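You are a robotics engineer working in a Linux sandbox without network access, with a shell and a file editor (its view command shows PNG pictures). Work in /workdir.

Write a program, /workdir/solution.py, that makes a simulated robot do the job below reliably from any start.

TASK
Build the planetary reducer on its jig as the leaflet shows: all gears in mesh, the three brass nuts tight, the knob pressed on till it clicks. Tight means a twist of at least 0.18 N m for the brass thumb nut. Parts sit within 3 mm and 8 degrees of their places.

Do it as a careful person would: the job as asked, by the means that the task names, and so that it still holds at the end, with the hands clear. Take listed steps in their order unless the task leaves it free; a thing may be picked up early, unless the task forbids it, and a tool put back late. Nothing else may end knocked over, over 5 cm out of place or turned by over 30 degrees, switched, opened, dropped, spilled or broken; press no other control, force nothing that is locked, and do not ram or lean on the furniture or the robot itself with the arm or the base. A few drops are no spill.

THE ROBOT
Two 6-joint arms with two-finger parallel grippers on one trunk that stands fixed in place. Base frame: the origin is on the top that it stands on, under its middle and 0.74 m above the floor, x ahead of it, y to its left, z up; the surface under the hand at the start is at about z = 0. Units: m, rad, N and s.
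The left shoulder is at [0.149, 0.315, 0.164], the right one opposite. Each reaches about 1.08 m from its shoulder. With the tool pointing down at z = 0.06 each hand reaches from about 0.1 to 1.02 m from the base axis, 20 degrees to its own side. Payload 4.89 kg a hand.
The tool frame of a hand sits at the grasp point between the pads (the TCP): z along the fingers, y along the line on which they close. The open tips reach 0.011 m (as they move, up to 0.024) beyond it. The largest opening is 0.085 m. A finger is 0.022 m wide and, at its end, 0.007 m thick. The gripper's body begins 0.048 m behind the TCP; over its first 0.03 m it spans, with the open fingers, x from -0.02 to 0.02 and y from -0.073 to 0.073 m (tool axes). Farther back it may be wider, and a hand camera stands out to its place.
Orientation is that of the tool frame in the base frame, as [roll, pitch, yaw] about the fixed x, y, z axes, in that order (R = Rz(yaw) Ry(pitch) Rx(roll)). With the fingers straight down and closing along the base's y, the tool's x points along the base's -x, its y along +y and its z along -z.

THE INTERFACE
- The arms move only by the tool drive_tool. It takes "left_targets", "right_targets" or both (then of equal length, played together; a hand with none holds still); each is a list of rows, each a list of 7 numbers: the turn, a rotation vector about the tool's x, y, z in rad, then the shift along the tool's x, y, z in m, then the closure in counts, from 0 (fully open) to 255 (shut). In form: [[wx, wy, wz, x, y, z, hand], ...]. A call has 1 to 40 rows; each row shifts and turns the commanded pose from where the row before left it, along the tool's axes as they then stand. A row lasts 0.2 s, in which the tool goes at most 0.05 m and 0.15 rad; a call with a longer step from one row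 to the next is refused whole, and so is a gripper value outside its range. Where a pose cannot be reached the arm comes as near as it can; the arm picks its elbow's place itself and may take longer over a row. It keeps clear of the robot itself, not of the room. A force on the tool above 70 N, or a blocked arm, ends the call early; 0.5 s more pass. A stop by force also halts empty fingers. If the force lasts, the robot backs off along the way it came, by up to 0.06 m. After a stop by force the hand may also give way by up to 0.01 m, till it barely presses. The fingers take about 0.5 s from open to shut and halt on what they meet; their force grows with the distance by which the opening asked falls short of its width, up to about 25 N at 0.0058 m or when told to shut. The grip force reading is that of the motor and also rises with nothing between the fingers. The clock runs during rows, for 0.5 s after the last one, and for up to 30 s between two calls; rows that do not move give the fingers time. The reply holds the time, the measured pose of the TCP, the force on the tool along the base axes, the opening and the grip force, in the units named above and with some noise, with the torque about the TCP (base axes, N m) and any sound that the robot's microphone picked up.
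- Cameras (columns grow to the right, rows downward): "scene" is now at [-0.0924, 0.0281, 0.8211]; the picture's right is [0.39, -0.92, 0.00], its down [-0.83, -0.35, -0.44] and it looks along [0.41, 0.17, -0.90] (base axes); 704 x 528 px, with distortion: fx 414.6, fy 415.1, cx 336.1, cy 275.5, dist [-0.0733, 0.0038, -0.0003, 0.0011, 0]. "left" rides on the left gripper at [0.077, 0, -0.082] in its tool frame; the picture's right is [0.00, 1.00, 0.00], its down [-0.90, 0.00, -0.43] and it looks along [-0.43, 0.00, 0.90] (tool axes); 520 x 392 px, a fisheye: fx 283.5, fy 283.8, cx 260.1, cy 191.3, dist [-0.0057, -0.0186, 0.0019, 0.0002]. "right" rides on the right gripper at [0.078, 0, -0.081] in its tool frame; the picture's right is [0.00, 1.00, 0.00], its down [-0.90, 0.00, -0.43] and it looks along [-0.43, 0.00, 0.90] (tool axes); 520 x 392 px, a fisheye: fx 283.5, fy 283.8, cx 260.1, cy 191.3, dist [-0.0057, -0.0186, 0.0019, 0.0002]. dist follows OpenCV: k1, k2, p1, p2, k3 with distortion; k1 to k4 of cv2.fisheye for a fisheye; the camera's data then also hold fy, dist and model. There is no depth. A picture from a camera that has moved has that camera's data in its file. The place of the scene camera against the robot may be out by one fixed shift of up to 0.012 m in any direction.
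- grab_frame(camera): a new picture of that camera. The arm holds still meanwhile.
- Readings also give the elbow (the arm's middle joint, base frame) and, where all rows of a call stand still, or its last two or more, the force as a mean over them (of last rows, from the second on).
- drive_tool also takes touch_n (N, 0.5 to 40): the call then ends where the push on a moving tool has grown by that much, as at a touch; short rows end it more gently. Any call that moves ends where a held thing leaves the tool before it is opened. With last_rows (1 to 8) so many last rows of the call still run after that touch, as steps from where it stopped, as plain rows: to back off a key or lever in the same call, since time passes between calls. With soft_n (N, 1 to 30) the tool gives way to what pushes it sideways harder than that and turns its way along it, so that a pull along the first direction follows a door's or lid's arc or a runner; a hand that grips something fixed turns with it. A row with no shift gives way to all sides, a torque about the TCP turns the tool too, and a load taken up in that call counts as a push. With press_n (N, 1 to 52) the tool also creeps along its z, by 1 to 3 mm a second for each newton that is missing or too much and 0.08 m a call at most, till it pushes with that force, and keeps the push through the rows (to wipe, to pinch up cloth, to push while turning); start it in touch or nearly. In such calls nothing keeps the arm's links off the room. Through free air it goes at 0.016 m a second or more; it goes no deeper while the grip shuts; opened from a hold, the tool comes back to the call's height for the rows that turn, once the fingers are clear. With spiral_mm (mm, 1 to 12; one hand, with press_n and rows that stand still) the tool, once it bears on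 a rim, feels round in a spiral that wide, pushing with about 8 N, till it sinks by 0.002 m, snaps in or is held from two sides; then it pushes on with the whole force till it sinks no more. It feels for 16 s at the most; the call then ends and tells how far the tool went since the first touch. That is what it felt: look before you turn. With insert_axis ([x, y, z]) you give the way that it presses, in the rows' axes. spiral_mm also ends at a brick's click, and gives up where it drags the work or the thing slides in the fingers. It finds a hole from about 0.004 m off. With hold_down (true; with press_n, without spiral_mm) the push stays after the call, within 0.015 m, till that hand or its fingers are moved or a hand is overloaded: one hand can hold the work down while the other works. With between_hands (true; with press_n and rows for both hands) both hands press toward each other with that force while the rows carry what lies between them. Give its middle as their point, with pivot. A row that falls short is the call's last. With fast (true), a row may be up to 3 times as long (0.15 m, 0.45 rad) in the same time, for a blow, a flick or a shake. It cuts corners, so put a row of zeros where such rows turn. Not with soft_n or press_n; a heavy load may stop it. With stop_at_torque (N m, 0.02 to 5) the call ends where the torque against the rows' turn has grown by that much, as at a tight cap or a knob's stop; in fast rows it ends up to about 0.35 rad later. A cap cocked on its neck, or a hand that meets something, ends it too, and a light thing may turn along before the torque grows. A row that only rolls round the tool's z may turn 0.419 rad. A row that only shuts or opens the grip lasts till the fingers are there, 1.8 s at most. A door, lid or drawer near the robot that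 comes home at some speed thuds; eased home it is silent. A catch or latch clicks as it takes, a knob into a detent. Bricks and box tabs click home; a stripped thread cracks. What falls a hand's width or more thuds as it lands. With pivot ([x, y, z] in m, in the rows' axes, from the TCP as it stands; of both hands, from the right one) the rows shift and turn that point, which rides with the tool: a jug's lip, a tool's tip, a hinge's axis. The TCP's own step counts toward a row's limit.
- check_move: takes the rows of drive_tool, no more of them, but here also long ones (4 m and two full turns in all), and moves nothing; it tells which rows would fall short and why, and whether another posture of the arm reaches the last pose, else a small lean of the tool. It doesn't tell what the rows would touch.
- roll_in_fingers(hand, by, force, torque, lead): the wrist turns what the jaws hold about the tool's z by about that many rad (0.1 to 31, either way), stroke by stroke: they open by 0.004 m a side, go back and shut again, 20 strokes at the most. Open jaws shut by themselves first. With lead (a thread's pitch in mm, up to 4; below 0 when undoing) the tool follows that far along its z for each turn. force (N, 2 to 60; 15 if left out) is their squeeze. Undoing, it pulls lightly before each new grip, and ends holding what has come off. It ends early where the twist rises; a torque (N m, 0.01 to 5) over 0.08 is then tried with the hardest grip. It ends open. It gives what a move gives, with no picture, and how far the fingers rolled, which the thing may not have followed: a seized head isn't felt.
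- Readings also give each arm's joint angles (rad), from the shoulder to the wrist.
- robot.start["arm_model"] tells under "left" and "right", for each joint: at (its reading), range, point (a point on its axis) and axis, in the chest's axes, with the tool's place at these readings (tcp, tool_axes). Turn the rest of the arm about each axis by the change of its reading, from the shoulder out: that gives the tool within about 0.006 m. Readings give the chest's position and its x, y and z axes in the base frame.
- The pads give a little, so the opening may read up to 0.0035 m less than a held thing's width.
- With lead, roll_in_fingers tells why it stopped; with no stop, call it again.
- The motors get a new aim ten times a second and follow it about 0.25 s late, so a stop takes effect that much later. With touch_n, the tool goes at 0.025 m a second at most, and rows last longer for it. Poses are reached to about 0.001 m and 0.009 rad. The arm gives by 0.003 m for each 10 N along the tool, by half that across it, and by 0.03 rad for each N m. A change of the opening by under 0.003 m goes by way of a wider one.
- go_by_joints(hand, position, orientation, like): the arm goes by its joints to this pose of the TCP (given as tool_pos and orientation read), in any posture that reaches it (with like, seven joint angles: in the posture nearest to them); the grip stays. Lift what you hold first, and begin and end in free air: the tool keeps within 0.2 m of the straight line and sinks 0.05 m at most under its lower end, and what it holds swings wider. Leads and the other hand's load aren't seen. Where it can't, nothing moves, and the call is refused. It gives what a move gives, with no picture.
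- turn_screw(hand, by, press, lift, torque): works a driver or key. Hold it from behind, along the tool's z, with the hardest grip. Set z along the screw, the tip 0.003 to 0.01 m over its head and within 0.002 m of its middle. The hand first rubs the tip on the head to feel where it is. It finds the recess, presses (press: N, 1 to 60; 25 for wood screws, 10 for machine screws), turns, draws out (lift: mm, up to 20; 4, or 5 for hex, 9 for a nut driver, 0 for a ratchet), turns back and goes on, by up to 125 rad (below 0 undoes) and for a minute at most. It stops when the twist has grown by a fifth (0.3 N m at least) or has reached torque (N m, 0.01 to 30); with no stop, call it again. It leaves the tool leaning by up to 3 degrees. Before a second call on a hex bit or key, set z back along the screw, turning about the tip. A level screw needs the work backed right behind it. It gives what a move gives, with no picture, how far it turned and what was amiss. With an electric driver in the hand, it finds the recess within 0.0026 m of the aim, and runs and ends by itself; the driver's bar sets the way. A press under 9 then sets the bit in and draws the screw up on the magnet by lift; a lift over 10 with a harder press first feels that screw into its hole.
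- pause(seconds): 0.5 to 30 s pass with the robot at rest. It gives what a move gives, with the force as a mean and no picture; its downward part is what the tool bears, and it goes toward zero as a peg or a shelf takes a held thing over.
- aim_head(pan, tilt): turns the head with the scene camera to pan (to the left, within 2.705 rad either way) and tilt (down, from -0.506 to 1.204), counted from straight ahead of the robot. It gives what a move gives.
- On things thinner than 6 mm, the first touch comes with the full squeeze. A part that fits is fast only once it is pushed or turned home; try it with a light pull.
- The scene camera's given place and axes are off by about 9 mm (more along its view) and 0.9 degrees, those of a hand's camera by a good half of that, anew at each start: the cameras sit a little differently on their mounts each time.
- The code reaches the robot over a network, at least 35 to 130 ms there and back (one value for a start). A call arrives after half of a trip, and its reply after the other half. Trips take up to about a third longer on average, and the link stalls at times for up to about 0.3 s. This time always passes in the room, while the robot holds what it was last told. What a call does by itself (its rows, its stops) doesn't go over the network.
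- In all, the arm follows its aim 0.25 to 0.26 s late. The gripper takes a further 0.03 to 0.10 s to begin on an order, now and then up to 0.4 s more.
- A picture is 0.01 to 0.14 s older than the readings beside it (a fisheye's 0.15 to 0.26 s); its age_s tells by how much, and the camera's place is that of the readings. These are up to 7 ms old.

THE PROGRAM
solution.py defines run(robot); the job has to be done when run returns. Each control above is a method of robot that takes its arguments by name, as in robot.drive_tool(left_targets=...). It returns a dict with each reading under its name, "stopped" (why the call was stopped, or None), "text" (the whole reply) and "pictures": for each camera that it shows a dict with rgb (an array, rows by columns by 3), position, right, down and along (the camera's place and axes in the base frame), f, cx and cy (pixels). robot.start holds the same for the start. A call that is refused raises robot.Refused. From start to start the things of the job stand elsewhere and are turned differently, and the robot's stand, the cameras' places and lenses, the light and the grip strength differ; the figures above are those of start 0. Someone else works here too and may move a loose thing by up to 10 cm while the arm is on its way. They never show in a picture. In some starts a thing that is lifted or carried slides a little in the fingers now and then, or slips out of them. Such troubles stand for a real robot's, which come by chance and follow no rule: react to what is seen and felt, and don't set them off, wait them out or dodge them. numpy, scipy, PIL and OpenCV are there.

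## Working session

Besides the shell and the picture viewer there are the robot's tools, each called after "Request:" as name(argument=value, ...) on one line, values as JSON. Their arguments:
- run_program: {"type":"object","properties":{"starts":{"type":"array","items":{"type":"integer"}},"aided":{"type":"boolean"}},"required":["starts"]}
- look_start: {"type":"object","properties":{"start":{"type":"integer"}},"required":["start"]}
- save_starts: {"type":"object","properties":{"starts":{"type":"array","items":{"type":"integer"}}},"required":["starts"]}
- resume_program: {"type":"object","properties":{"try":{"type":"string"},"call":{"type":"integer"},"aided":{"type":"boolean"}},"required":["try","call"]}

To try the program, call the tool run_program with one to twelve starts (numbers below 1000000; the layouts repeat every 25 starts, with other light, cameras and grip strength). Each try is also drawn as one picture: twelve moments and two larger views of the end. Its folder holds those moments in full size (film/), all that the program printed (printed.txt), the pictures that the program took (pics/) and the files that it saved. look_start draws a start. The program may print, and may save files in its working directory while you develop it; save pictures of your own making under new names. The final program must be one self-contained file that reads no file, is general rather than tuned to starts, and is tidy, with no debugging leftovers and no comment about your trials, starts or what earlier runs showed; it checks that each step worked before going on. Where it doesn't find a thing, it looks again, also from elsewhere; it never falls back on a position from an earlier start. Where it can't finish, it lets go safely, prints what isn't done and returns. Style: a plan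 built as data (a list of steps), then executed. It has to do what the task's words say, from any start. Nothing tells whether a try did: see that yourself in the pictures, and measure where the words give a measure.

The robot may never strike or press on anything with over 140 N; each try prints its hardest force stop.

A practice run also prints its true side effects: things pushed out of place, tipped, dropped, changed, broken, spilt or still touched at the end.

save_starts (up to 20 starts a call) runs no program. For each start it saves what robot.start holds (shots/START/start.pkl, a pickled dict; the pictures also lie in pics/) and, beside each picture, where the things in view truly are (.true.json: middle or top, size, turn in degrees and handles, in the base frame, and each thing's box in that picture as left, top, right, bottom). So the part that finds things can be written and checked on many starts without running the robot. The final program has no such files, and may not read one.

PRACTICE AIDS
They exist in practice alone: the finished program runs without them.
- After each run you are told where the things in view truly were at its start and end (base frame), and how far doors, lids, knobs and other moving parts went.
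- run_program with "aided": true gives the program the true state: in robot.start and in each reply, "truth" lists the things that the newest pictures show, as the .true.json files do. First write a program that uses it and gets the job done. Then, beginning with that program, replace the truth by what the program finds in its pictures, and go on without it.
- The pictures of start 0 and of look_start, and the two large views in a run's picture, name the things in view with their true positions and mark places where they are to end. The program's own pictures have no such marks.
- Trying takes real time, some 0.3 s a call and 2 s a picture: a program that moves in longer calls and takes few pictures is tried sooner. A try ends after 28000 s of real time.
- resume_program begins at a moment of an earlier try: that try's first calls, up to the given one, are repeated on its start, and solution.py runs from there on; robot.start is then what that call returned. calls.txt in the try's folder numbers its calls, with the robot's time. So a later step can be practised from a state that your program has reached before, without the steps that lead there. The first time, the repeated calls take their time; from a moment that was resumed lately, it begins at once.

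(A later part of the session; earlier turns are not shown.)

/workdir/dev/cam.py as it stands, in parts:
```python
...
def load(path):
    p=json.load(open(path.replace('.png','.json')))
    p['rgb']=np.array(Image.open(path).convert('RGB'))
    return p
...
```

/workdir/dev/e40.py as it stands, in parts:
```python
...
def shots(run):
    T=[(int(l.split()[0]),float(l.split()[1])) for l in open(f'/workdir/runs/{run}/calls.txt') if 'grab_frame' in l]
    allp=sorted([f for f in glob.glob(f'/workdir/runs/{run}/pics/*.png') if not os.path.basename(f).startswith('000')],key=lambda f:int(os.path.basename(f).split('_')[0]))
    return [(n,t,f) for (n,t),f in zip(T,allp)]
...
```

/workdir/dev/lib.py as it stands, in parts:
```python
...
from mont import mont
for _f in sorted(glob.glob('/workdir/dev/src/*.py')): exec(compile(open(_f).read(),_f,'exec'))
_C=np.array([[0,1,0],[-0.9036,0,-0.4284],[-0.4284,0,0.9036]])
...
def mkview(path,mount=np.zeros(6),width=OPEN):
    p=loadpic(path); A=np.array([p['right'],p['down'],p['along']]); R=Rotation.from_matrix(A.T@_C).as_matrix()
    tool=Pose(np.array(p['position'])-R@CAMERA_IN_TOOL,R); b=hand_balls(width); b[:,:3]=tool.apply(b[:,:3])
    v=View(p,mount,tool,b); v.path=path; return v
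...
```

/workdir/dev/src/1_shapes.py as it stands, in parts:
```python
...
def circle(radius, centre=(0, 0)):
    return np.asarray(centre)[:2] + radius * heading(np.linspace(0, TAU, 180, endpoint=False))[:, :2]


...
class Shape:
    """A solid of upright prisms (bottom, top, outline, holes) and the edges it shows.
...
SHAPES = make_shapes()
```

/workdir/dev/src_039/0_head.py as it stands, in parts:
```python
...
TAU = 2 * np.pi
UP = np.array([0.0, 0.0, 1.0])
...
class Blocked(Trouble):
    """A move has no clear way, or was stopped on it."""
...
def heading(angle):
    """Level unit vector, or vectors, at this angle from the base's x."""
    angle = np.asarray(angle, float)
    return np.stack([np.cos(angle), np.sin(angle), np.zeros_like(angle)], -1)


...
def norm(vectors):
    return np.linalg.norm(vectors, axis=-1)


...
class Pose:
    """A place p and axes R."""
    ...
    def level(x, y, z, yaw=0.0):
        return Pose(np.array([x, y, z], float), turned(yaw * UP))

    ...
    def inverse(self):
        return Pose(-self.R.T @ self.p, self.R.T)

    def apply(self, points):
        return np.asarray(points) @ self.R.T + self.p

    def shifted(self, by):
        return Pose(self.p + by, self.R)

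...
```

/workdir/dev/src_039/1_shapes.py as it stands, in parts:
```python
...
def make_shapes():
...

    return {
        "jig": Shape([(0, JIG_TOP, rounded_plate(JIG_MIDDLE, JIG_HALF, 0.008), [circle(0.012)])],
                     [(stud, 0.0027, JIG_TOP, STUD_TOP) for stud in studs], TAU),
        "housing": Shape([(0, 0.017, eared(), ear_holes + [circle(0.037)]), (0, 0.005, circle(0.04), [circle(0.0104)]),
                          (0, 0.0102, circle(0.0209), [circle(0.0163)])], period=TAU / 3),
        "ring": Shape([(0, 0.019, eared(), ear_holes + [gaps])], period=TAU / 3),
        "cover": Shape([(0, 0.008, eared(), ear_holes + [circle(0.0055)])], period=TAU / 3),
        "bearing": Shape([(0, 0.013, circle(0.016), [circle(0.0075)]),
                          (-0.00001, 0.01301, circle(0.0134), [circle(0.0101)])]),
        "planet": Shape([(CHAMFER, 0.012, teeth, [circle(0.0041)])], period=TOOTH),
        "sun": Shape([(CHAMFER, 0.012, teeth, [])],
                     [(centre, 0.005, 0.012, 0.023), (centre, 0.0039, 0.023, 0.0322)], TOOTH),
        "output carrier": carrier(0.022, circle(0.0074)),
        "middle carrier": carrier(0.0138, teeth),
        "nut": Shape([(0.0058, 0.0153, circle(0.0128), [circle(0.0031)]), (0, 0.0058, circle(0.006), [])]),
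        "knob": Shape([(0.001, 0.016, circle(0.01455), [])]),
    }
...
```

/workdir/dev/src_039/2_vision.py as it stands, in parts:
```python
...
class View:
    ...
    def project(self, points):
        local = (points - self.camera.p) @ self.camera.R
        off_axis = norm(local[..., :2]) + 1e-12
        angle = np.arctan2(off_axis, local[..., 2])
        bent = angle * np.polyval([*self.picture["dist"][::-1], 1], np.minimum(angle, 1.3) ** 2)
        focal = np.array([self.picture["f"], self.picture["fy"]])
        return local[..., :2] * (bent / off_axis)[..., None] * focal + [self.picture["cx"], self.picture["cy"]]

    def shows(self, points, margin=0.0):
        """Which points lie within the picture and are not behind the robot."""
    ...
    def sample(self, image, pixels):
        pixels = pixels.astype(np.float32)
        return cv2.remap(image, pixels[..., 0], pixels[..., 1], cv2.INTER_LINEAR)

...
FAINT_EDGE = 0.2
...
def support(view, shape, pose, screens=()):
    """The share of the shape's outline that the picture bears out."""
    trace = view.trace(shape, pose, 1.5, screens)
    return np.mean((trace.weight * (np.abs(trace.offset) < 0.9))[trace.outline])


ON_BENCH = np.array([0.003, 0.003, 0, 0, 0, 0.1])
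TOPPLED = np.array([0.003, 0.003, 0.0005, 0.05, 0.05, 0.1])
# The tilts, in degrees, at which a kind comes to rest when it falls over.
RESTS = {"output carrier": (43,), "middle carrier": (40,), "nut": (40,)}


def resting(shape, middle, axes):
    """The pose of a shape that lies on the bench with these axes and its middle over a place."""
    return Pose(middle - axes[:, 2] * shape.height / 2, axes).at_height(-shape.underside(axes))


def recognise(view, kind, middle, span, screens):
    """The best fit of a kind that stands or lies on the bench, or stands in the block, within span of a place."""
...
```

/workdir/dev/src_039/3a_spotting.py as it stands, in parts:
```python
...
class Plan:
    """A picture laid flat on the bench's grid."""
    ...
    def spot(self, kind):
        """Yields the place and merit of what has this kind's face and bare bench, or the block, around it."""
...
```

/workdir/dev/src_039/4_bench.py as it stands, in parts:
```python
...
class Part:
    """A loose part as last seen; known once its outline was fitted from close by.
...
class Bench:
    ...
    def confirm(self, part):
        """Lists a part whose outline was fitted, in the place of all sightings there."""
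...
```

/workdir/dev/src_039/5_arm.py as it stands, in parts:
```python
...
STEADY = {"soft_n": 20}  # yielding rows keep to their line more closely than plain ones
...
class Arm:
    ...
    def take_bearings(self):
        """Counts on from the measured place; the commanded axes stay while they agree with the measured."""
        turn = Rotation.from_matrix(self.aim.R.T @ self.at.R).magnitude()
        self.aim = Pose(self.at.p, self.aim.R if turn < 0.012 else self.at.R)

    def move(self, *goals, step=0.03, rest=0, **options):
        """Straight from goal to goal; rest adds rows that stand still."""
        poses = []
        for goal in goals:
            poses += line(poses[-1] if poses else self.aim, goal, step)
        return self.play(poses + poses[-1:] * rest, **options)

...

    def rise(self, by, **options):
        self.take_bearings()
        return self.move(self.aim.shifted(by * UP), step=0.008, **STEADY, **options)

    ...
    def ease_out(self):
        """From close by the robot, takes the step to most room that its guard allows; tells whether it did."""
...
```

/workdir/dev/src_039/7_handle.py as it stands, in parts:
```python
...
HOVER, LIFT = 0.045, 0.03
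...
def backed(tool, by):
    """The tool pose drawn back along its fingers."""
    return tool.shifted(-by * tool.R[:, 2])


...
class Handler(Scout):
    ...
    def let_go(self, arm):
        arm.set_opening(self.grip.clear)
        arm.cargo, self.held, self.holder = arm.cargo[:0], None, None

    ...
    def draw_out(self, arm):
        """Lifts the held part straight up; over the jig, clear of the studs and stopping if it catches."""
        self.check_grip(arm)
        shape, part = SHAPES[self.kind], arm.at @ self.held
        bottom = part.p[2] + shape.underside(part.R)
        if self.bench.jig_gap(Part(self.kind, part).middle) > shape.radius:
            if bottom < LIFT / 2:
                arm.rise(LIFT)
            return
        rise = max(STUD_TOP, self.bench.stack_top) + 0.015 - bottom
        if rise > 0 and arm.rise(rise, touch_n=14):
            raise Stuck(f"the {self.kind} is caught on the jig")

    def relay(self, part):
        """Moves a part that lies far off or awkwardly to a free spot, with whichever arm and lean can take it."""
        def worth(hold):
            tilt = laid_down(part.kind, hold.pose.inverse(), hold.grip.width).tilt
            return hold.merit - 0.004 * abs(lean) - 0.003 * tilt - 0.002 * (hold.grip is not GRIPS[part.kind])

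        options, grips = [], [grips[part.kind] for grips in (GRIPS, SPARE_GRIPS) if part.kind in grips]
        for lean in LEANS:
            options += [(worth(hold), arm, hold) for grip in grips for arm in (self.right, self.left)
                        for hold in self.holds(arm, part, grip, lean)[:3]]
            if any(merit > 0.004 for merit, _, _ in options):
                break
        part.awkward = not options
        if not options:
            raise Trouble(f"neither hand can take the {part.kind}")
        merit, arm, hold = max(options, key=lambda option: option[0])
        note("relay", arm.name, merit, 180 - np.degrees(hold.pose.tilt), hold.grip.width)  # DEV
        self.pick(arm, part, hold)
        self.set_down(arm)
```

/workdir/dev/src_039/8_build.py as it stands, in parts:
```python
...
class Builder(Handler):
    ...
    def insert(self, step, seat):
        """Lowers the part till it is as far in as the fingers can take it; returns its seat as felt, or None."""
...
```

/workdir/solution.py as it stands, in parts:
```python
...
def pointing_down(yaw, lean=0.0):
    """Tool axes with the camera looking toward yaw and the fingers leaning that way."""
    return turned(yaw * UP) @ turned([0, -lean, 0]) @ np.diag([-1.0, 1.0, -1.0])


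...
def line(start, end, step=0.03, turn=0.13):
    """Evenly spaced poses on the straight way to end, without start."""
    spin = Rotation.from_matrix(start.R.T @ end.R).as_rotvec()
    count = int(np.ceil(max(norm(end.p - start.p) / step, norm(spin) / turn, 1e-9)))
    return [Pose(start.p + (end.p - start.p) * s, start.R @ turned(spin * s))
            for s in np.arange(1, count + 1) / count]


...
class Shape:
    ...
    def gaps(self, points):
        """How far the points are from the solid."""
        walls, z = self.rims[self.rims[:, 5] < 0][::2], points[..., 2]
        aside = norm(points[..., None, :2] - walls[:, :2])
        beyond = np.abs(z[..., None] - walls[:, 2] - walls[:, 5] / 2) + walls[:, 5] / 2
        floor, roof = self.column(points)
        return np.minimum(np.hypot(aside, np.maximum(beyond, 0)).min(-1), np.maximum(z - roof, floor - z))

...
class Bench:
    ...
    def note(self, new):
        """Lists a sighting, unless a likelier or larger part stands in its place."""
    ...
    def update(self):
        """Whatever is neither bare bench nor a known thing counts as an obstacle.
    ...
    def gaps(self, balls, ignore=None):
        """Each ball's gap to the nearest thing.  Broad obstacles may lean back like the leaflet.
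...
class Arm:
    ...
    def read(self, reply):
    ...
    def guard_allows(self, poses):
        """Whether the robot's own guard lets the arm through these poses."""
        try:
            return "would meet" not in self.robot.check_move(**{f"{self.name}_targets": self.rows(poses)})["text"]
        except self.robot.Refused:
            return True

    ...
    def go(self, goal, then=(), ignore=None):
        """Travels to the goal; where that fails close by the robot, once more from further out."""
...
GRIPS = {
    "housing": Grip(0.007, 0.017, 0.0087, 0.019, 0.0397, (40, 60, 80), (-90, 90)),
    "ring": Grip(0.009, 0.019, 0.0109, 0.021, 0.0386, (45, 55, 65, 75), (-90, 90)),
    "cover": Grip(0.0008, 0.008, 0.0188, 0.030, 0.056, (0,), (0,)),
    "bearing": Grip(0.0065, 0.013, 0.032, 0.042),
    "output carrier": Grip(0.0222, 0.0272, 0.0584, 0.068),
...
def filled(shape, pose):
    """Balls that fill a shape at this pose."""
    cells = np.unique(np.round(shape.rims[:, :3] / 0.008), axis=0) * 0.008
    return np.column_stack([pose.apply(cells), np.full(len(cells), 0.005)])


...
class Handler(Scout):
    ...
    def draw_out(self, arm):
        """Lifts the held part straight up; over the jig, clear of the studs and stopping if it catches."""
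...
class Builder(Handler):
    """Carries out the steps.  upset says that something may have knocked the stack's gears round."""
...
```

View /workdir/v/b.png

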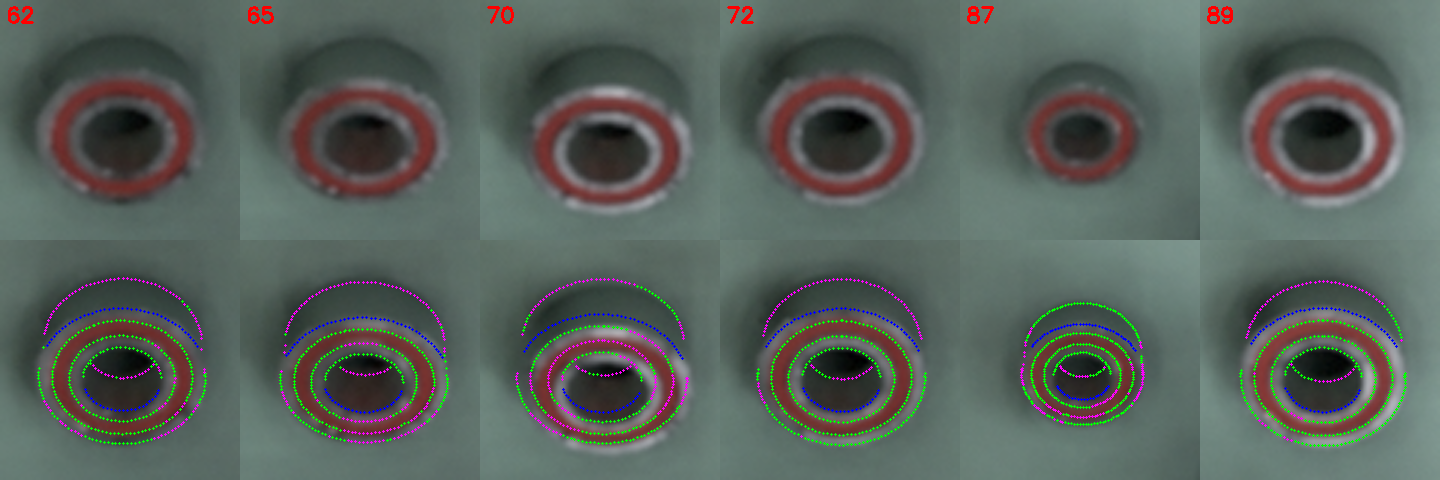

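```bash
cd /workdir/dev; cp src_039/1_shapes.py src/; python3 - <<'E'
import sys; sys.path.insert(0,'/workdir/dev'); from ed import sub
sub('src/1_shapes.py','''Shape([(0, 0.013, circle(0.016), [circle(0.0075)]),
                          (-0.00001, 0.01301, circle(0.0134), [circle(0.0101)])]),''','''Shape([(0, 0.013, circle(0.016), [circle(0.0075)])]),''')
sub('src/2_vision.py','''    """The share of the shape's outline that the picture bears out."""
    trace = view.trace(shape, pose, 1.5, screens)
    return np.mean((trace.weight * (np.abs(trace.offset) < 0.9))[trace.outline])
''','''    """The share of the shape's outline that the picture bears out.

    The bearing's steel mirrors the bench and shows little outline, so its seal counts as well.
    """
    trace = view.trace(shape, pose, 1.5, screens)
    share = np.mean((trace.weight * (np.abs(trace.offset) < 0.9))[trace.outline])
    return share + 0.2 * seal_seen(view, pose) if shape is SHAPES["bearing"] else share


def seal_seen(view, pose):
    """The share of a bearing's seal that looks redder than the steel on both sides of it."""
    face = SHAPES["bearing"].height * (pose.inverse().apply(view.camera.p)[2] > 0) * UP
    circles = np.array([0.0088, 0.0118, 0.0147])[:, None, None] * heading(np.arange(36) * TAU / 36)
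    inner, seal, outer = view.sample(view.tone, view.project(pose.apply(face + circles))) @ [1, -1, 0]
    return np.mean(seal > np.maximum(inner, outer) + FAINT_EDGE)
''')
sub('src/7_handle.py','''            if bottom < LIFT / 2:
                arm.rise(LIFT)
            return
''','''            if bottom < LIFT / 2:
                self.lift_off(arm)
            return
''')
sub('src/7_handle.py','''    def relay(self, part):
''','''    def lift_off(self, arm):
        """Lifts the held part off the bench: straight up or else, close by the robot, by any way that is free.

        Where there is none the part stays, and this grasp counts as failed.
        """
        grasp = arm.at
        for way in (UP, -grasp.R[:, 2], None):
            try:
                if arm.ease_out() if way is None else not arm.rise(LIFT, way):
                    return
            except Blocked:
                continue
        self.failed += [grasp] * 3
        self.bench.confirm(Part(self.kind, Pose.level(*(arm.at @ self.held).p[:2], 0)))
        self.let_go(arm)
        arm.move(backed(arm.aim, HOVER), step=0.008)
        raise Blocked(f"the {arm.name} arm cannot lift the {self.kind} from there")

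    def relay(self, part):
''')
sub('src/5_arm.py','''    def rise(self, by, **options):
        self.take_bearings()
        return self.move(self.aim.shifted(by * UP), step=0.008, **STEADY, **options)''','''    def rise(self, by, way=UP, **options):
        self.take_bearings()
        return self.move(self.aim.shifted(by * way), step=0.008, **STEADY, **options)''')
E
cat > e44.py <<'E'
from lib import *
from e40 import shots
P=np.array([0.188,0.396,0.007])
for n,t,f in shots('039_start125'):
    v=mkview(f)
    if t>150 and v.shows(P[None])[0] and norm(v.camera.p-P)<0.27:
        F=recognise(v,'bearing',P*[1,1,0],0.015,[])
        print(n,round(float(F.support),2),round(seal_seen(v,F.pose),2),end=' | ')
print()
# false fits: planets, nuts, knob in a close picture of 131
v=[mkview(f) for n,t,f in shots('039_start131') if n==117][0]
pl=Plan(v)
for k in ('planet','nut'):
    for place,m in list(pl.spot(k))[:4]:
        F=recognise(v,'bearing',np.array([*place[:2],0]),0.015,[])
        if F.pose is not None: print(k,round(float(F.support),2),round(seal_seen(v,F.pose),2),end=' | ')
E
./py e44.py; grep -n "rise(" src/*.py | cut -c1-140
```

```text
62 0.73 1.0 | 65 0.76 0.86 | 67 0.74 1.0 | 70 0.71 0.61 | 72 0.69 1.0 | 81 0.75 1.0 | 87 0.82 1.0 | 89 0.9 1.0 | 
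planet 0.35 0.0 | planet 0.39 0.14 | planet 0.47 0.0 | planet 0.35 0.0 | nut 0.42 0.0 | src/5_arm.py:122:    def rise(self, by, way=UP, **options):
src/7_handle.py:334:        if rise > 0 and arm.rise(rise, touch_n=14):
src/7_handle.py:345:                if arm.ease_out() if way is None else not arm.rise(LIFT, way):
src/8_build.py:240:            arm.rise(home + above + 0.005 - arm.at.p[2])
src/8_build.py:246:        arm.rise(0.002 + GIVE * force)
src/8_build.py:328:        arm.rise(max(0.135, step.seat + 0.075) - arm.at.p[2])
src/8_build.py:424:                arm.rise(0.05)
```

```bash
cd /workdir/dev; ls ../shots | head -3; cat > mkprobe.py <<'E'
import pickle,glob
m=pickle.load(open(sorted(glob.glob('/workdir/shots/*/start.pkl'))[0],'rb'))['arm_model']
import numpy as np
def plain(o):
    if isinstance(o,dict): return {k:plain(v) for k,v in o.items()}
    if isinstance(o,(list,tuple,np.ndarray)): return [plain(v) for v in o]
    return o.item() if isinstance(o,np.generic) else o
src=''.join(l for f in sorted(glob.glob('/workdir/dev/src/*.py')) for l in open(f) if not l.rstrip().endswith('# DEV'))
src+=f'''
MODEL={plain(m)!r}
class W:
    def __init__(s,r): s._r=r; s.Refused=r.Refused; s.start=dict(r.start); s.start.setdefault("arm_model",MODEL)
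    def __getattr__(s,n):
        def call(**kw):
            r=getattr(s._r,n)(**kw)
            print(n,{{k:(len(v) if 'targets' in k else v) for k,v in kw.items()}},r.get('left_tool_pos'),r.get('left_grip_width'),[l[:330] for l in r['text'].split(chr(10)) if not l.startswith(('left_','right_','time','chest','head'))])
            return r
        return call
def run(robot):
    print(robot.start['text'])
    B=Builder(W(robot)); b=B.bench; b.bare[:]=True; b.update(); b.mapped=True; b.jig=Pose.level(0.4,0.2,0,0)
    a=B.left; a.opening=0
    B.kind,B.grip,B.holder='nut',GRIPS['nut'],a
    B.held=a.at.inverse()@Pose.level(0.132,0.506,0,0); a.cargo=filled(SHAPES['nut'],B.held)
    print('held',B.held.p,'gaps',a.gaps(a.q),'fingers',a.at.R[:,2])
    for way in (UP,-a.at.R[:,2]): a.guard_allows(line(a.aim,a.aim.shifted(0.03*way),0.008))
    try:
        B.draw_out(a); print('LIFTED',a.at.p,a.gaps(a.q))
        a.go(Pose(np.array([0.45,0.45,0.2]),pointing_down(1.57,0))); print('AWAY',a.at.p,a.width)
    except Trouble as t: print('TROUBLE',t,a.at.p)
'''
open('/workdir/solution.py','w').write(src)
E
python3 mkprobe.py; python3 -m py_compile ../solution.py; rm -rf ../__pycache__
```

```text
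0
1
10
```

Request:
resume_program(try="039_start133", call=650)

```text
start 133: the program ran to its end; ended at 1542 s after 5 calls; force stops 0; side effects: none; picture: runs/040_start133/film.png
truly, at the start (base frame, m): bearing housing middle [0.41, 0.377, 0.009], turned -93.0 degrees; ball bearing middle [0.405, 0.527, 0.007], turned -57.0 degrees; output carrier middle [0.132, 0.288, 0.019], turned -47.0 degrees; middle carrier middle [0.443, 0.116, 0.015], turned 52.0 degrees; sun gear middle [0.13, 0.049, 0.017], turned 43.0 degrees; reducer cover middle [0.445, -0.03, 0.004], turned -95.0 degrees; ring gear middle [0.471, 0.657, 0.01], turned 127.0 degrees; planet gear middle [0.242, 0.167, 0.006], turned -159.0 degrees; planet gear middle [0.235, 0.111, 0.006], turned 6.0 degrees; planet gear middle [0.422, -0.126, 0.006], turned -172.0 degrees; ring gear middle [0.16, 0.726, 0.01], turned 62.0 degrees; planet gear middle [0.21, -0.097, 0.006], turned -152.0 degrees; planet gear middle [0.224, 0.064, 0.006], turned -113.0 degrees; planet gear middle [0.125, 0.19, 0.006], turned -134.0 degrees; input knob middle [0.299, -0.005, 0.009], turned 34.0 degrees; brass thumb nut middle [0.132, 0.506, 0.008], turned 63.0 degrees
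truly, at the end (base frame, m): bearing housing middle [0.289, 0.287, 0.023], turned 30.0 degrees; ball bearing middle [0.293, 0.281, 0.025], turned 92.0 degrees; output carrier middle [0.294, 0.281, 0.029], turned 0.0 degrees; middle carrier middle [0.294, 0.281, 0.052], turned 1.0 degrees; sun gear middle [0.294, 0.281, 0.072], turned 124.0 degrees; reducer cover middle [0.289, 0.287, 0.073], turned 30.0 degrees; ring gear middle [0.289, 0.274, 0.041], turned 150.0 degrees; planet gear middle [0.282, 0.26, 0.062], turned 147.0 degrees; ring gear middle [0.29, 0.274, 0.06], turned 150.0 degrees; input knob middle [0.298, -0.009, 0.009], turned 34.0 degrees; brass thumb nut middle [0.263, 0.537, 0.008], turned -22.0 degrees; brass thumb nut middle [0.345, 0.28, 0.084], turned 18.0 degrees; brass thumb nut middle [0.243, 0.004, 0.008], turned 64.0 degrees; parts block middle [0.283, 0.48, 0.015], turned -90.0 degrees; reducer leaflet middle [0.614, 0.273, 0.133], turned -88.0 degrees
time: 1535.9
left_tool_pos: [0.1392, 0.5153, 0.028]
left_orientation: [3.142, 0.8, 0.85]
left_wrist_force: [0.3, 0.3, -0.1]
left_mean force: [-0.34, -0.05, 0.09]
left_wrist_torque: [0.03, 0.0, 0.01]
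left_grip_width: 0.0252
left_grip_force: 34.3
left_joint angles: [-1.33, -0.068, 0.0, 2.611, 1.803, 1.908, 2.794]
left_elbow: [0.0591, 0.3906, 0.5897]
right_tool_pos: [0.3179, -0.3826, 0.673]
right_orientation: [-3.14, 0.004, 2.744]
right_wrist_force: [0.4, -0.1, 0.3]
right_mean force: [0.47, 0.34, 0.15]
right_wrist_torque: [-0.01, 0.02, 0.02]
right_grip_width: 0.0358
right_grip_force: 0.2
right_joint angles: [-0.394, -0.195, 0.0, 0.747, 0.555, 1.573, 0.003]
right_elbow: [-0.0136, -0.3837, 0.5809]
left joints allow a turn about the tool's z of: [0.698, -0.175]
chest position: [-0.0002, 0.0001, 0.1641]
chest axes: [[1.0, 0.0, 0.0], [0.0, 1.0, 0.0], [0.0, 0.0, 1.0]]
held [0.01190748 0.00074    0.02792838] gaps [[ 0.00819974  0.13477364 -0.00490444]] fingers [-0.47374892 -0.53866669 -0.69670665]
check_move {'left_targets': 4} None None ["left hand would fall short: row 2, 3, 4 (row 2: the arm would meet the robot's body; short by 0.005 m and 0.0 rad; no clear posture reaches the last pose from here; it does with the tool turned by [0.227, -0.017, -0.14] rad about the base axes)"]
check_move {'left_targets': 4} None None ['every row is in reach']
drive_tool {'left_targets': 4, 'soft_n': 20} [0.1392, 0.5151, 0.0398] 0.0252 ["left hand out of reach, approached as far as the arm can: row 2 (row 2: the arm would meet the robot's body; short by 0.003 m and 0.0 rad)", "left joints allow a turn about the tool's z of: [0.349, 0.0]"]
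drive_tool {'left_targets': 4, 'soft_n': 20} [0.1536, 0.5319, 0.0606] 0.0252 ["left joints allow a turn about the tool's z of: [5.76, -0.175]"]
LIFTED [0.1536 0.5319 0.0606] [[0.02958003 0.13269365 0.02764222]]
drive_tool {'left_targets': 26} [0.3239, 0.5404, 0.1337] 0.0 ["left joints allow a turn about the tool's z of: [4.887, -1.222]", 'stopped in row 16 (left hand): the held thing left the tool; the commanded pose is now the measured one']
TROUBLE the part slipped out of the fingers [0.3239 0.5404 0.1337]
```

```bash
cd /workdir/dev; python3 - <<'E'
import sys; sys.path.insert(0,'/workdir/dev'); from ed import sub
s=open('src/7_handle.py').read()
if 'if way is None' in s:
    sub('src/7_handle.py','''        """Lifts the held part off the bench: straight up or else, close by the robot, by any way that is free.

        Where there is none the part stays, and this grasp counts as failed.
        """
        grasp = arm.at
        for way in (UP, -grasp.R[:, 2], None):
            try:
                if arm.ease_out() if way is None else not arm.rise(LIFT, way):
                    return
''','''        """Lifts the held part off the bench: straight up or, if the robot is in the way, back along the fingers.

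        Where neither goes the part stays, and this grasp counts as failed.
        """
        grasp = arm.at
        for way in (UP, -grasp.R[:, 2]):
            try:
                arm.rise(LIFT, way)
                return
''')
E
grep -n "^class .*\(Trouble\|Exception\|Blocked\))" src/*.py; grep -n "^MISHAPS" src/*.py
grep -hv '# DEV$' src/*.py | awk 'length>120'; ./build.sh; cp ../solution.py final_041.py; diff final_038.py ../solution.py; grep -c "MODEL\|note(\"\|checkpoint\|DEV" ../solution.py; cd ..; PYTHONDONTWRITEBYTECODE=1 python3 -c "import solution; print(len(solution.PLAN))"
```

```text
src/0_head.py:21:class Trouble(Exception):
src/0_head.py:25:class Blocked(Trouble):
src/0_head.py:29:class Missing(Trouble):
src/0_head.py:33:class Stuck(Trouble):
src/0_head.py:37:class Slipped(Trouble):
src/0_head.py:41:class Trapped(Trouble):
src/0_head.py:45:MISHAPS = (Trouble, ValueError, cv2.error)  # a picture that cannot be worked out is a trouble like any other
2483 ../solution.py
278,279c278
<         "bearing": Shape([(0, 0.013, circle(0.016), [circle(0.0075)]),
<                           (-0.00001, 0.01301, circle(0.0134), [circle(0.0101)])]),
---
>         "bearing": Shape([(0, 0.013, circle(0.016), [circle(0.0075)])]),
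448c447,450
<     """The share of the shape's outline that the picture bears out."""
---
>     """The share of the shape's outline that the picture bears out.
> 
>     The bearing's steel mirrors the bench and shows little outline, so its seal counts as well.
>     """
450c452,461
<     return np.mean((trace.weight * (np.abs(trace.offset) < 0.9))[trace.outline])
---
>     share = np.mean((trace.weight * (np.abs(trace.offset) < 0.9))[trace.outline])
>     return share + 0.2 * seal_seen(view, pose) if shape is SHAPES["bearing"] else share
> 
> 
> def seal_seen(view, pose):
>     """The share of a bearing's seal that looks redder than the steel on both sides of it."""
>     face = SHAPES["bearing"].height * (pose.inverse().apply(view.camera.p)[2] > 0) * UP
>     circles = np.array([0.0088, 0.0118, 0.0147])[:, None, None] * heading(np.arange(36) * TAU / 36)
>     inner, seal, outer = view.sample(view.tone, view.project(pose.apply(face + circles))) @ [1, -1, 0]
>     return np.mean(seal > np.maximum(inner, outer) + FAINT_EDGE)
1314c1325
<     def rise(self, by, **options):
---
>     def rise(self, by, way=UP, **options):
1316c1327
<         return self.move(self.aim.shifted(by * UP), step=0.008, **STEADY, **options)
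---
>         return self.move(self.aim.shifted(by * way), step=0.008, **STEADY, **options)
2010c2021
<                 arm.rise(LIFT)
---
>                 self.lift_off(arm)
2014a2026,2043
> 
>     def lift_off(self, arm):
>         """Lifts the held part off the bench: straight up or, if the robot is in the way, back along the fingers.
> 
>         Where neither goes the part stays, and this grasp counts as failed.
>         """
>         grasp = arm.at
>         for way in (UP, -grasp.R[:, 2]):
>             try:
>                 arm.rise(LIFT, way)
>                 return
>             except Blocked:
>                 continue
>         self.failed += [grasp] * 3
>         self.bench.confirm(Part(self.kind, Pose.level(*(arm.at @ self.held).p[:2], 0)))
>         self.let_go(arm)
>         arm.move(backed(arm.aim, HOVER), step=0.008)
>         raise Blocked(f"the {arm.name} arm cannot lift the {self.kind} from there")
0
18
```

Request:
run_program(starts=[134,135,136,137,138,139,140,141,142,143])

```text
start 134: the program ran to its end; ended at 1642 s after 596 calls; force stops 0; side effects: none; picture: runs/041_start134/film.png
truly, at the start (base frame, m): bearing housing middle [0.432, 0.376, 0.009], turned -88.0 degrees; ball bearing middle [0.253, 0.014, 0.007], turned -46.0 degrees; output carrier middle [0.243, 0.365, 0.018], turned 75.0 degrees; middle carrier middle [0.334, 0.037, 0.015], turned -156.0 degrees; sun gear middle [0.263, 0.069, 0.017], turned -15.0 degrees; reducer cover middle [0.551, -0.135, 0.004], turned 135.0 degrees; ring gear middle [0.49, 0.571, 0.01], turned -29.0 degrees; planet gear middle [0.198, 0.188, 0.006], turned 17.0 degrees; planet gear middle [0.187, -0.011, 0.006], turned 77.0 degrees; planet gear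 middle [0.079, 0.022, 0.006], turned 90.0 degrees; ring gear middle [0.225, 0.505, 0.01], turned 49.0 degrees; planet gear middle [0.254, -0.206, 0.006], turned 1.0 degrees; planet gear middle [0.337, -0.085, 0.006], turned -138.0 degrees; planet gear middle [0.405, 0.027, 0.006], turned 14.0 degrees; input knob middle [0.224, 0.273, 0.009], turned 175.0 degrees; brass thumb nut middle [0.414, 0.156, 0.008], turned -9.0 degrees
truly, at the end (base frame, m): bearing housing middle [0.301, 0.18, 0.023], turned -90.0 degrees; output carrier middle [0.293, 0.179, 0.029], turned 0.0 degrees; middle carrier middle [0.293, 0.18, 0.052], turned 118.0 degrees; reducer cover middle [0.289, 0.187, 0.073], turned 30.0 degrees; ring gear middle [0.289, 0.187, 0.059], turned 30.0 degrees; planet gear middle [0.317, 0.179, 0.043], turned -119.0 degrees; ring gear middle [0.289, 0.173, 0.04], turned 150.0 degrees; planet gear middle [0.282, 0.2, 0.043], turned 91.0 degrees; input knob middle [0.293, 0.18, 0.088], turned 145.0 degrees; brass thumb nut middle [0.345, 0.18, 0.084], turned -6.0 degrees; brass thumb nut middle [0.267, 0.225, 0.084], turned -152.0 degrees; brass thumb nut middle [0.267, 0.135, 0.084], turned 160.0 degrees
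The reducer is built.

start 135: the program ran to its end; ended at 1694 s after 638 calls; force stops 0; side effects: none; picture: runs/041_start135/film.png
truly, at the start (base frame, m): bearing housing middle [0.423, 0.466, 0.009], turned -119.0 degrees; ball bearing middle [0.312, 0.153, 0.007], turned -169.0 degrees; output carrier middle [0.172, 0.513, 0.018], turned -102.0 degrees; middle carrier middle [0.307, 0.013, 0.015], turned 150.0 degrees; sun gear middle [0.182, 0.162, 0.017], turned 169.0 degrees; reducer cover middle [0.232, -0.121, 0.004], turned 1.0 degrees; ring gear middle [0.473, 0.608, 0.01], turned 180.0 degrees; planet gear middle [0.438, 0.01, 0.006], turned 7.0 degrees; planet gear middle [0.201, 0.291, 0.006], turned 80.0 degrees; planet gear middle [0.414, 0.149, 0.006], turned -70.0 degrees; ring gear middle [0.169, 0.68, 0.01], turned 165.0 degrees; planet gear middle [0.173, 0.241, 0.006], turned 56.0 degrees; planet gear middle [0.396, 0.2, 0.006], turned -153.0 degrees; planet gear middle [0.248, 0.181, 0.006], turned 2.0 degrees; input knob middle [0.391, 0.349, 0.009], turned -44.0 degrees; brass thumb nut middle [0.441, 0.283, 0.008], turned 167.0 degrees
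truly, at the end (base frame, m): bearing housing middle [0.301, 0.28, 0.023], turned -90.0 degrees; middle carrier middle [0.293, 0.28, 0.052], turned 130.0 degrees; reducer cover middle [0.289, 0.286, 0.073], turned 30.0 degrees; ring gear middle [0.301, 0.28, 0.04], turned -90.0 degrees; planet gear middle [0.285, 0.257, 0.062], turned -19.0 degrees; planet gear middle [0.278, 0.298, 0.062], turned -19.0 degrees; ring gear middle [0.301, 0.28, 0.059], turned -90.0 degrees; planet gear middle [0.317, 0.284, 0.062], turned 101.0 degrees; input knob middle [0.293, 0.28, 0.088], turned -15.0 degrees; brass thumb nut middle [0.267, 0.325, 0.084], turned 109.0 degrees; brass thumb nut middle [0.267, 0.235, 0.084], turned 11.0 degrees; brass thumb nut middle [0.345, 0.28, 0.084], turned -102.0 degrees
bearing: the bearing has been moved
The reducer is built.

start 136: the program ran to its end; ended at 1951 s after 647 calls; force stops 0; side effects: none; picture: runs/041_start136/film.png
truly, at the start (base frame, m): bearing housing middle [0.397, 0.448, 0.009], turned -90.0 degrees; ball bearing middle [0.407, 0.289, 0.007], turned -113.0 degrees; output carrier middle [0.221, 0.365, 0.019], turned -12.0 degrees; middle carrier middle [0.154, 0.159, 0.015], turned 148.0 degrees; sun gear middle [0.557, 0.004, 0.017], turned -122.0 degrees; reducer cover middle [0.375, -0.017, 0.004], turned 122.0 degrees; ring gear middle [0.54, 0.589, 0.01], turned 15.0 degrees; planet gear middle [0.247, 0.152, 0.006], turned -78.0 degrees; planet gear middle [0.436, 0.198, 0.006], turned 130.0 degrees; planet gear middle [0.122, -0.004, 0.006], turned -69.0 degrees; ring gear middle [0.127, 0.568, 0.01], turned 43.0 degrees; planet gear middle [0.462, 0.331, 0.006], turned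 5.0 degrees; planet gear middle [0.381, -0.121, 0.006], turned -7.0 degrees; planet gear middle [0.321, 0.141, 0.006], turned -19.0 degrees; input knob middle [0.415, 0.356, 0.009], turned -8.0 degrees; brass thumb nut middle [0.134, 0.303, 0.008], turned -65.0 degrees
truly, at the end (base frame, m): bearing housing middle [0.301, 0.28, 0.023], turned -90.0 degrees; sun gear middle [0.294, 0.28, 0.072], turned -114.0 degrees; reducer cover middle [0.289, 0.274, 0.073], turned 150.0 degrees; ring gear middle [0.289, 0.273, 0.059], turned 150.0 degrees; ring gear middle [0.289, 0.273, 0.04], turned 150.0 degrees; input knob middle [0.294, 0.28, 0.088], turned -100.0 degrees; brass thumb nut middle [0.267, 0.325, 0.084], turned -144.0 degrees; brass thumb nut middle [0.345, 0.28, 0.084], turned 32.0 degrees; brass thumb nut middle [0.267, 0.235, 0.084], turned 75.0 degrees
ring: the ring has been moved
sun: the fingers missed the sun
sun: the fingers missed the sun
The reducer is built.

start 137: the program ran to its end; ended at 1987 s after 661 calls; force stops 0; side effects: none; picture: runs/041_start137/film.png
truly, at the start (base frame, m): bearing housing middle [0.404, 0.395, 0.009], turned 176.0 degrees; ball bearing middle [0.169, 0.371, 0.007], turned -31.0 degrees; output carrier middle [0.481, 0.505, 0.019], turned -171.0 degrees; middle carrier middle [0.425, 0.139, 0.015], turned -136.0 degrees; sun gear middle [0.184, -0.157, 0.017], turned -82.0 degrees; reducer cover middle [0.404, -0.137, 0.004], turned -93.0 degrees; ring gear middle [0.341, 0.563, 0.01], turned 52.0 degrees; planet gear middle [0.243, -0.032, 0.006], turned -50.0 degrees; planet gear middle [0.338, 0.065, 0.006], turned 55.0 degrees; planet gear middle [0.204, 0.033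, 0.006], turned 145.0 degrees; ring gear middle [0.164, 0.222, 0.01], turned -133.0 degrees; planet gear middle [0.255, 0.027, 0.006], turned 22.0 degrees; planet gear middle [0.315, -0.018, 0.006], turned 92.0 degrees; planet gear middle [0.242, -0.169, 0.006], turned -71.0 degrees; input knob middle [0.388, 0.227, 0.009], turned -8.0 degrees; brass thumb nut middle [0.21, 0.442, 0.008], turned 111.0 degrees
truly, at the end (base frame, m): bearing housing middle [0.301, 0.18, 0.023], turned -90.0 degrees; output carrier middle [0.293, 0.18, 0.029], turned 122.0 degrees; middle carrier middle [0.293, 0.18, 0.052], turned -117.0 degrees; reducer cover middle [0.289, 0.174, 0.073], turned 150.0 degrees; ring gear middle [0.289, 0.174, 0.059], turned 150.0 degrees; planet gear middle [0.317, 0.181, 0.043], turned 29.0 degrees; ring gear middle [0.301, 0.18, 0.04], turned -90.0 degrees; planet gear middle [0.281, 0.201, 0.043], turned 89.0 degrees; input knob middle [0.293, 0.181, 0.088], turned -128.0 degrees; brass thumb nut middle [0.267, 0.135, 0.084], turned -30.0 degrees; brass thumb nut middle [0.267, 0.225, 0.084], turned -67.0 degrees; brass thumb nut middle [0.345, 0.18, 0.084], turned -162.0 degrees
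cover: the cover is caught on the jig
The reducer is built.

start 138: the program ran to its end; ended at 1774 s after 623 calls; force stops 0; side effects: none; picture: runs/041_start138/film.png
truly, at the start (base frame, m): bearing housing middle [0.424, 0.425, 0.009], turned 56.0 degrees; ball bearing middle [0.205, 0.349, 0.007], turned 8.0 degrees; output carrier middle [0.138, 0.604, 0.019], turned 30.0 degrees; middle carrier middle [0.451, 0.12, 0.015], turned 157.0 degrees; sun gear middle [0.377, 0.263, 0.017], turned -17.0 degrees; reducer cover middle [0.222, -0.091, 0.004], turned -77.0 degrees; ring gear middle [0.443, 0.686, 0.01], turned 90.0 degrees; planet gear middle [0.183, 0.28, 0.006], turned -6.0 degrees; planet gear middle [0.112, 0.245, 0.006], turned -55.0 degrees; planet gear middle [0.351, 0.045, 0.006], turned 25.0 degrees; ring gear middle [0.3, 0.666, 0.01], turned 133.0 degrees; planet gear middle [0.276, 0.164, 0.006], turned 151.0 degrees; planet gear middle [0.539, 0.041, 0.006], turned -5.0 degrees; planet gear middle [0.148, 0.046, 0.006], turned 78.0 degrees; input knob middle [0.122, 0.3, 0.009], turned 139.0 degrees; brass thumb nut middle [0.232, 0.441, 0.008], turned 27.0 degrees
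truly, at the end (base frame, m): bearing housing middle [0.289, 0.323, 0.023], turned 150.0 degrees; reducer cover middle [0.289, 0.337, 0.073], turned 30.0 degrees; ring gear middle [0.289, 0.323, 0.059], turned 150.0 degrees; ring gear middle [0.301, 0.329, 0.04], turned -90.0 degrees; input knob middle [0.293, 0.33, 0.088], turned 112.0 degrees; brass thumb nut middle [0.345, 0.33, 0.084], turned 33.0 degrees; brass thumb nut middle [0.267, 0.375, 0.084], turned -129.0 degrees; brass thumb nut middle [0.267, 0.285, 0.084], turned -138.0 degrees
bearing: the bearing has been moved
ring: the ring has been moved
The reducer is built.

start 139: the program ran to its end; ended at 2126 s after 787 calls; force stops 0; side effects: none; picture: runs/041_start139/film.png
truly, at the start (base frame, m): bearing housing middle [0.403, 0.52, 0.009], turned -99.0 degrees; ball bearing middle [0.316, 0.68, 0.007], turned 83.0 degrees; output carrier middle [0.186, 0.445, 0.018], turned -39.0 degrees; middle carrier middle [0.25, 0.465, 0.015], turned 180.0 degrees; sun gear middle [0.322, 0.27, 0.017], turned -142.0 degrees; reducer cover middle [0.477, 0.075, 0.004], turned -105.0 degrees; ring gear middle [0.494, 0.764, 0.01], turned -164.0 degrees; planet gear middle [0.151, 0.358, 0.006], turned 34.0 degrees; planet gear middle [0.285, 0.1, 0.006], turned -33.0 degrees; planet gear middle [0.325, 0.16, 0.006], turned 79.0 degrees; ring gear middle [0.067, 0.545, 0.01], turned -179.0 degrees; planet gear middle [0.181, 0.064, 0.006], turned 28.0 degrees; planet gear middle [0.215, 0.129, 0.006], turned -60.0 degrees; planet gear middle [0.235, 0.275, 0.006], turned 173.0 degrees; input knob middle [0.147, 0.277, 0.009], turned 85.0 degrees; brass thumb nut middle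 [0.216, 0.319, 0.008], turned 176.0 degrees
truly, at the end (base frame, m): bearing housing middle [0.289, 0.386, 0.023], turned 30.0 degrees; output carrier middle [0.293, 0.38, 0.029], turned -1.0 degrees; middle carrier middle [0.293, 0.379, 0.052], turned 117.0 degrees; sun gear middle [0.293, 0.379, 0.072], turned 138.0 degrees; reducer cover middle [0.289, 0.373, 0.073], turned 150.0 degrees; ring gear middle [0.301, 0.379, 0.04], turned -90.0 degrees; planet gear middle [0.282, 0.401, 0.062], turned 4.0 degrees; planet gear middle [0.281, 0.359, 0.043], turned 61.0 degrees; ring gear middle [0.289, 0.387, 0.059], turned 30.0 degrees; planet gear middle [0.279, 0.359, 0.062], turned 6.0 degrees; planet gear middle [0.317, 0.378, 0.062], turned -82.0 degrees; planet gear middle [0.317, 0.379, 0.043], turned 122.0 degrees; input knob middle [0.293, 0.379, 0.088], turned 49.0 degrees; brass thumb nut middle [0.345, 0.38, 0.084], turned -13.0 degrees; brass thumb nut middle [0.267, 0.335, 0.084], turned -78.0 degrees; brass thumb nut middle [0.267, 0.425, 0.084], turned -142.0 degrees
ring: the ring has been moved
planet: the right arm would come too near to the robot
ring: the ring has been moved
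ring: the ring has been moved
ring: the ring has been moved
The reducer is built.

start 140: the program ran to its end; ended at 1750 s after 640 calls; force stops 0; side effects: none; picture: runs/041_start140/film.png
truly, at the start (base frame, m): bearing housing middle [0.415, 0.375, 0.009], turned -79.0 degrees; ball bearing middle [0.226, 0.087, 0.007], turned -178.0 degrees; output carrier middle [0.271, 0.378, 0.028], turned -91.0 degrees; middle carrier middle [0.447, 0.109, 0.015], turned 174.0 degrees; sun gear middle [0.462, 0.251, 0.017], turned -43.0 degrees; reducer cover middle [0.282, -0.144, 0.004], turned -104.0 degrees; ring gear middle [0.514, 0.57, 0.01], turned 145.0 degrees; planet gear middle [0.404, 0.247, 0.006], turned 176.0 degrees; planet gear middle [0.172, 0.157, 0.006], turned -62.0 degrees; planet gear middle [0.38, -0.08, 0.006], turned 82.0 degrees; ring gear middle [0.249, 0.54, 0.01], turned -26.0 degrees; planet gear middle [0.158, 0.258, 0.006], turned 42.0 degrees; planet gear middle [0.361, 0.045, 0.006], turned -77.0 degrees; planet gear middle [0.432, 0.193, 0.006], turned -113.0 degrees; input knob middle [0.179, 0.029, 0.009], turned 22.0 degrees; brass thumb nut middle [0.095, 0.315, 0.008], turned 66.0 degrees
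truly, at the end (base frame, m): bearing housing middle [0.289, 0.237, 0.023], turned 30.0 degrees; sun gear middle [0.293, 0.23, 0.072], turned -33.0 degrees; reducer cover middle [0.29, 0.223, 0.073], turned 150.0 degrees; ring gear middle [0.301, 0.23, 0.059], turned -90.0 degrees; ring gear middle [0.289, 0.237, 0.04], turned 30.0 degrees; input knob middle [0.293, 0.23, 0.088], turned 21.0 degrees; brass thumb nut middle [0.267, 0.275, 0.084], turned 96.0 degrees; brass thumb nut middle [0.345, 0.23, 0.084], turned -1.0 degrees; brass thumb nut middle [0.267, 0.185, 0.084], turned -171.0 degrees
nut: the right arm would come too near to the robot
nut: the right arm would come too near to the robot
nut: the right arm would come too near to the robot
nut: the left arm would come too near to the robot
nut: the left arm would come too near to the robot
The reducer is built.

start 141: the program ran to its end; ended at 1761 s after 651 calls; force stops 0; side effects: none; picture: runs/041_start141/film.png
truly, at the start (base frame, m): bearing housing middle [0.414, 0.348, 0.009], turned -85.0 degrees; ball bearing middle [0.134, 0.177, 0.007], turned -3.0 degrees; output carrier middle [0.154, 0.279, 0.019], turned -64.0 degrees; middle carrier middle [0.404, 0.149, 0.015], turned -84.0 degrees; sun gear middle [0.097, 0.072, 0.017], turned 167.0 degrees; reducer cover middle [0.539, -0.15, 0.004], turned -81.0 degrees; ring gear middle [0.387, 0.52, 0.01], turned -17.0 degrees; planet gear middle [0.282, 0.285, 0.006], turned 172.0 degrees; planet gear middle [0.349, 0.012, 0.006], turned 22.0 degrees; planet gear middle [0.441, -0.131, 0.006], turned 35.0 degrees; ring gear middle [0.191, 0.58, 0.01], turned 151.0 degrees; planet gear middle [0.319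, -0.172, 0.006], turned 63.0 degrees; planet gear middle [0.174, 0.086, 0.006], turned -6.0 degrees; planet gear middle [0.032, 0.083, 0.006], turned 58.0 degrees; input knob middle [0.477, 0.16, 0.009], turned -151.0 degrees; brass thumb nut middle [0.274, 0.097, 0.008], turned -26.0 degrees
truly, at the end (base frame, m): bearing housing middle [0.29, 0.186, 0.023], turned 30.0 degrees; reducer cover middle [0.301, 0.18, 0.073], turned -90.0 degrees; ring gear middle [0.29, 0.186, 0.04], turned 30.0 degrees; ring gear middle [0.301, 0.18, 0.059], turned -90.0 degrees; input knob middle [0.293, 0.18, 0.088], turned -122.0 degrees; brass thumb nut middle [0.345, 0.18, 0.084], turned 66.0 degrees; brass thumb nut middle [0.267, 0.225, 0.084], turned 23.0 degrees; brass thumb nut middle [0.267, 0.135, 0.084], turned -134.0 degrees
The reducer is built.

start 142: the program ran to its end; ended at 1569 s after 582 calls; force stops 0; side effects: none; picture: runs/041_start142/film.png
truly, at the start (base frame, m): bearing housing middle [0.411, 0.441, 0.009], turned -74.0 degrees; ball bearing middle [0.206, 0.269, 0.007], turned 3.0 degrees; output carrier middle [0.388, 0.319, 0.019], turned -11.0 degrees; middle carrier middle [0.351, 0.136, 0.015], turned -144.0 degrees; sun gear middle [0.472, 0.162, 0.017], turned 106.0 degrees; reducer cover middle [0.424, -0.141, 0.004], turned -171.0 degrees; ring gear middle [0.463, 0.647, 0.01], turned 106.0 degrees; planet gear middle [0.457, 0.234, 0.006], turned -73.0 degrees; planet gear middle [0.462, 0.093, 0.006], turned 146.0 degrees; planet gear middle [0.253, -0.068, 0.006], turned -94.0 degrees; ring gear middle [0.273, 0.727, 0.01], turned -28.0 degrees; planet gear middle [0.385, 0.232, 0.006], turned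 -62.0 degrees; planet gear middle [0.171, -0.049, 0.006], turned 25.0 degrees; planet gear middle [0.198, 0.187, 0.006], turned -72.0 degrees; input knob middle [0.204, 0.119, 0.009], turned -50.0 degrees; brass thumb nut middle [0.173, 0.381, 0.008], turned 161.0 degrees
truly, at the end (base frame, m): bearing housing middle [0.29, 0.287, 0.023], turned 30.0 degrees; output carrier middle [0.293, 0.281, 0.029], turned -1.0 degrees; middle carrier middle [0.293, 0.281, 0.052], turned -124.0 degrees; sun gear middle [0.294, 0.28, 0.072], turned 14.0 degrees; reducer cover middle [0.301, 0.28, 0.073], turned -90.0 degrees; ring gear middle [0.289, 0.273, 0.04], turned 151.0 degrees; planet gear middle [0.281, 0.26, 0.043], turned -58.0 degrees; planet gear middle [0.318, 0.279, 0.062], turned 127.0 degrees; ring gear middle [0.29, 0.287, 0.059], turned 30.0 degrees; planet gear middle [0.317, 0.28, 0.043], turned -29.0 degrees; planet gear middle [0.281, 0.301, 0.043], turned 4.0 degrees; input knob middle [0.294, 0.28, 0.088], turned 12.0 degrees; brass thumb nut middle [0.345, 0.28, 0.084], turned -18.0 degrees; brass thumb nut middle [0.267, 0.325, 0.084], turned 59.0 degrees; brass thumb nut middle [0.267, 0.235, 0.084], turned 175.0 degrees
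The reducer is built.

start 143: the program ran to its end; ended at 1776 s after 723 calls; force stops 0; side effects: none; picture: runs/041_start143/film.png
truly, at the start (base frame, m): bearing housing middle [0.411, 0.373, 0.009], turned -91.0 degrees; ball bearing middle [0.147, 0.303, 0.007], turned 143.0 degrees; output carrier middle [0.23, 0.429, 0.018], turned 130.0 degrees; middle carrier middle [0.394, 0.132, 0.015], turned 0.0 degrees; sun gear middle [0.233, 0.083, 0.017], turned -107.0 degrees; reducer cover middle [0.527, -0.127, 0.004], turned -39.0 degrees; ring gear middle [0.56, 0.512, 0.01], turned 177.0 degrees; planet gear middle [0.217, 0.186, 0.006], turned 78.0 degrees; planet gear middle [0.256, -0.182, 0.006], turned -161.0 degrees; planet gear middle [0.327, 0.006, 0.006], turned 85.0 degrees; ring gear middle [0.295, 0.616, 0.01], turned -168.0 degrees; planet gear middle [0.391, -0.075, 0.006], turned 152.0 degrees; planet gear middle [0.374, -0.009, 0.006], turned 74.0 degrees; planet gear middle [0.264, -0.091, 0.006], turned 83.0 degrees; input knob middle [0.458, -0.006, 0.009], turned -30.0 degrees; brass thumb nut middle [0.382, 0.203, 0.008], turned 23.0 degrees
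truly, at the end (base frame, m): bearing housing middle [0.289, 0.186, 0.023], turned 30.0 degrees; output carrier middle [0.293, 0.179, 0.029], turned 119.0 degrees; middle carrier middle [0.293, 0.179, 0.052], turned -2.0 degrees; reducer cover middle [0.3, 0.18, 0.073], turned -90.0 degrees; ring gear middle [0.289, 0.174, 0.04], turned 150.0 degrees; planet gear middle [0.317, 0.179, 0.043], turned -88.0 degrees; planet gear middle [0.282, 0.2, 0.043], turned 150.0 degrees; ring gear middle [0.3, 0.18, 0.059], turned -90.0 degrees; input knob middle [0.293, 0.18, 0.088], turned -30.0 degrees; brass thumb nut middle [0.345, 0.18, 0.084], turned 29.0 degrees; brass thumb nut middle [0.267, 0.135, 0.084], turned -112.0 degrees; brass thumb nut middle [0.267, 0.225, 0.084], turned 1.0 degrees
planet: the fingers missed the planet
planet: the fingers missed the planet
The reducer is built.
```

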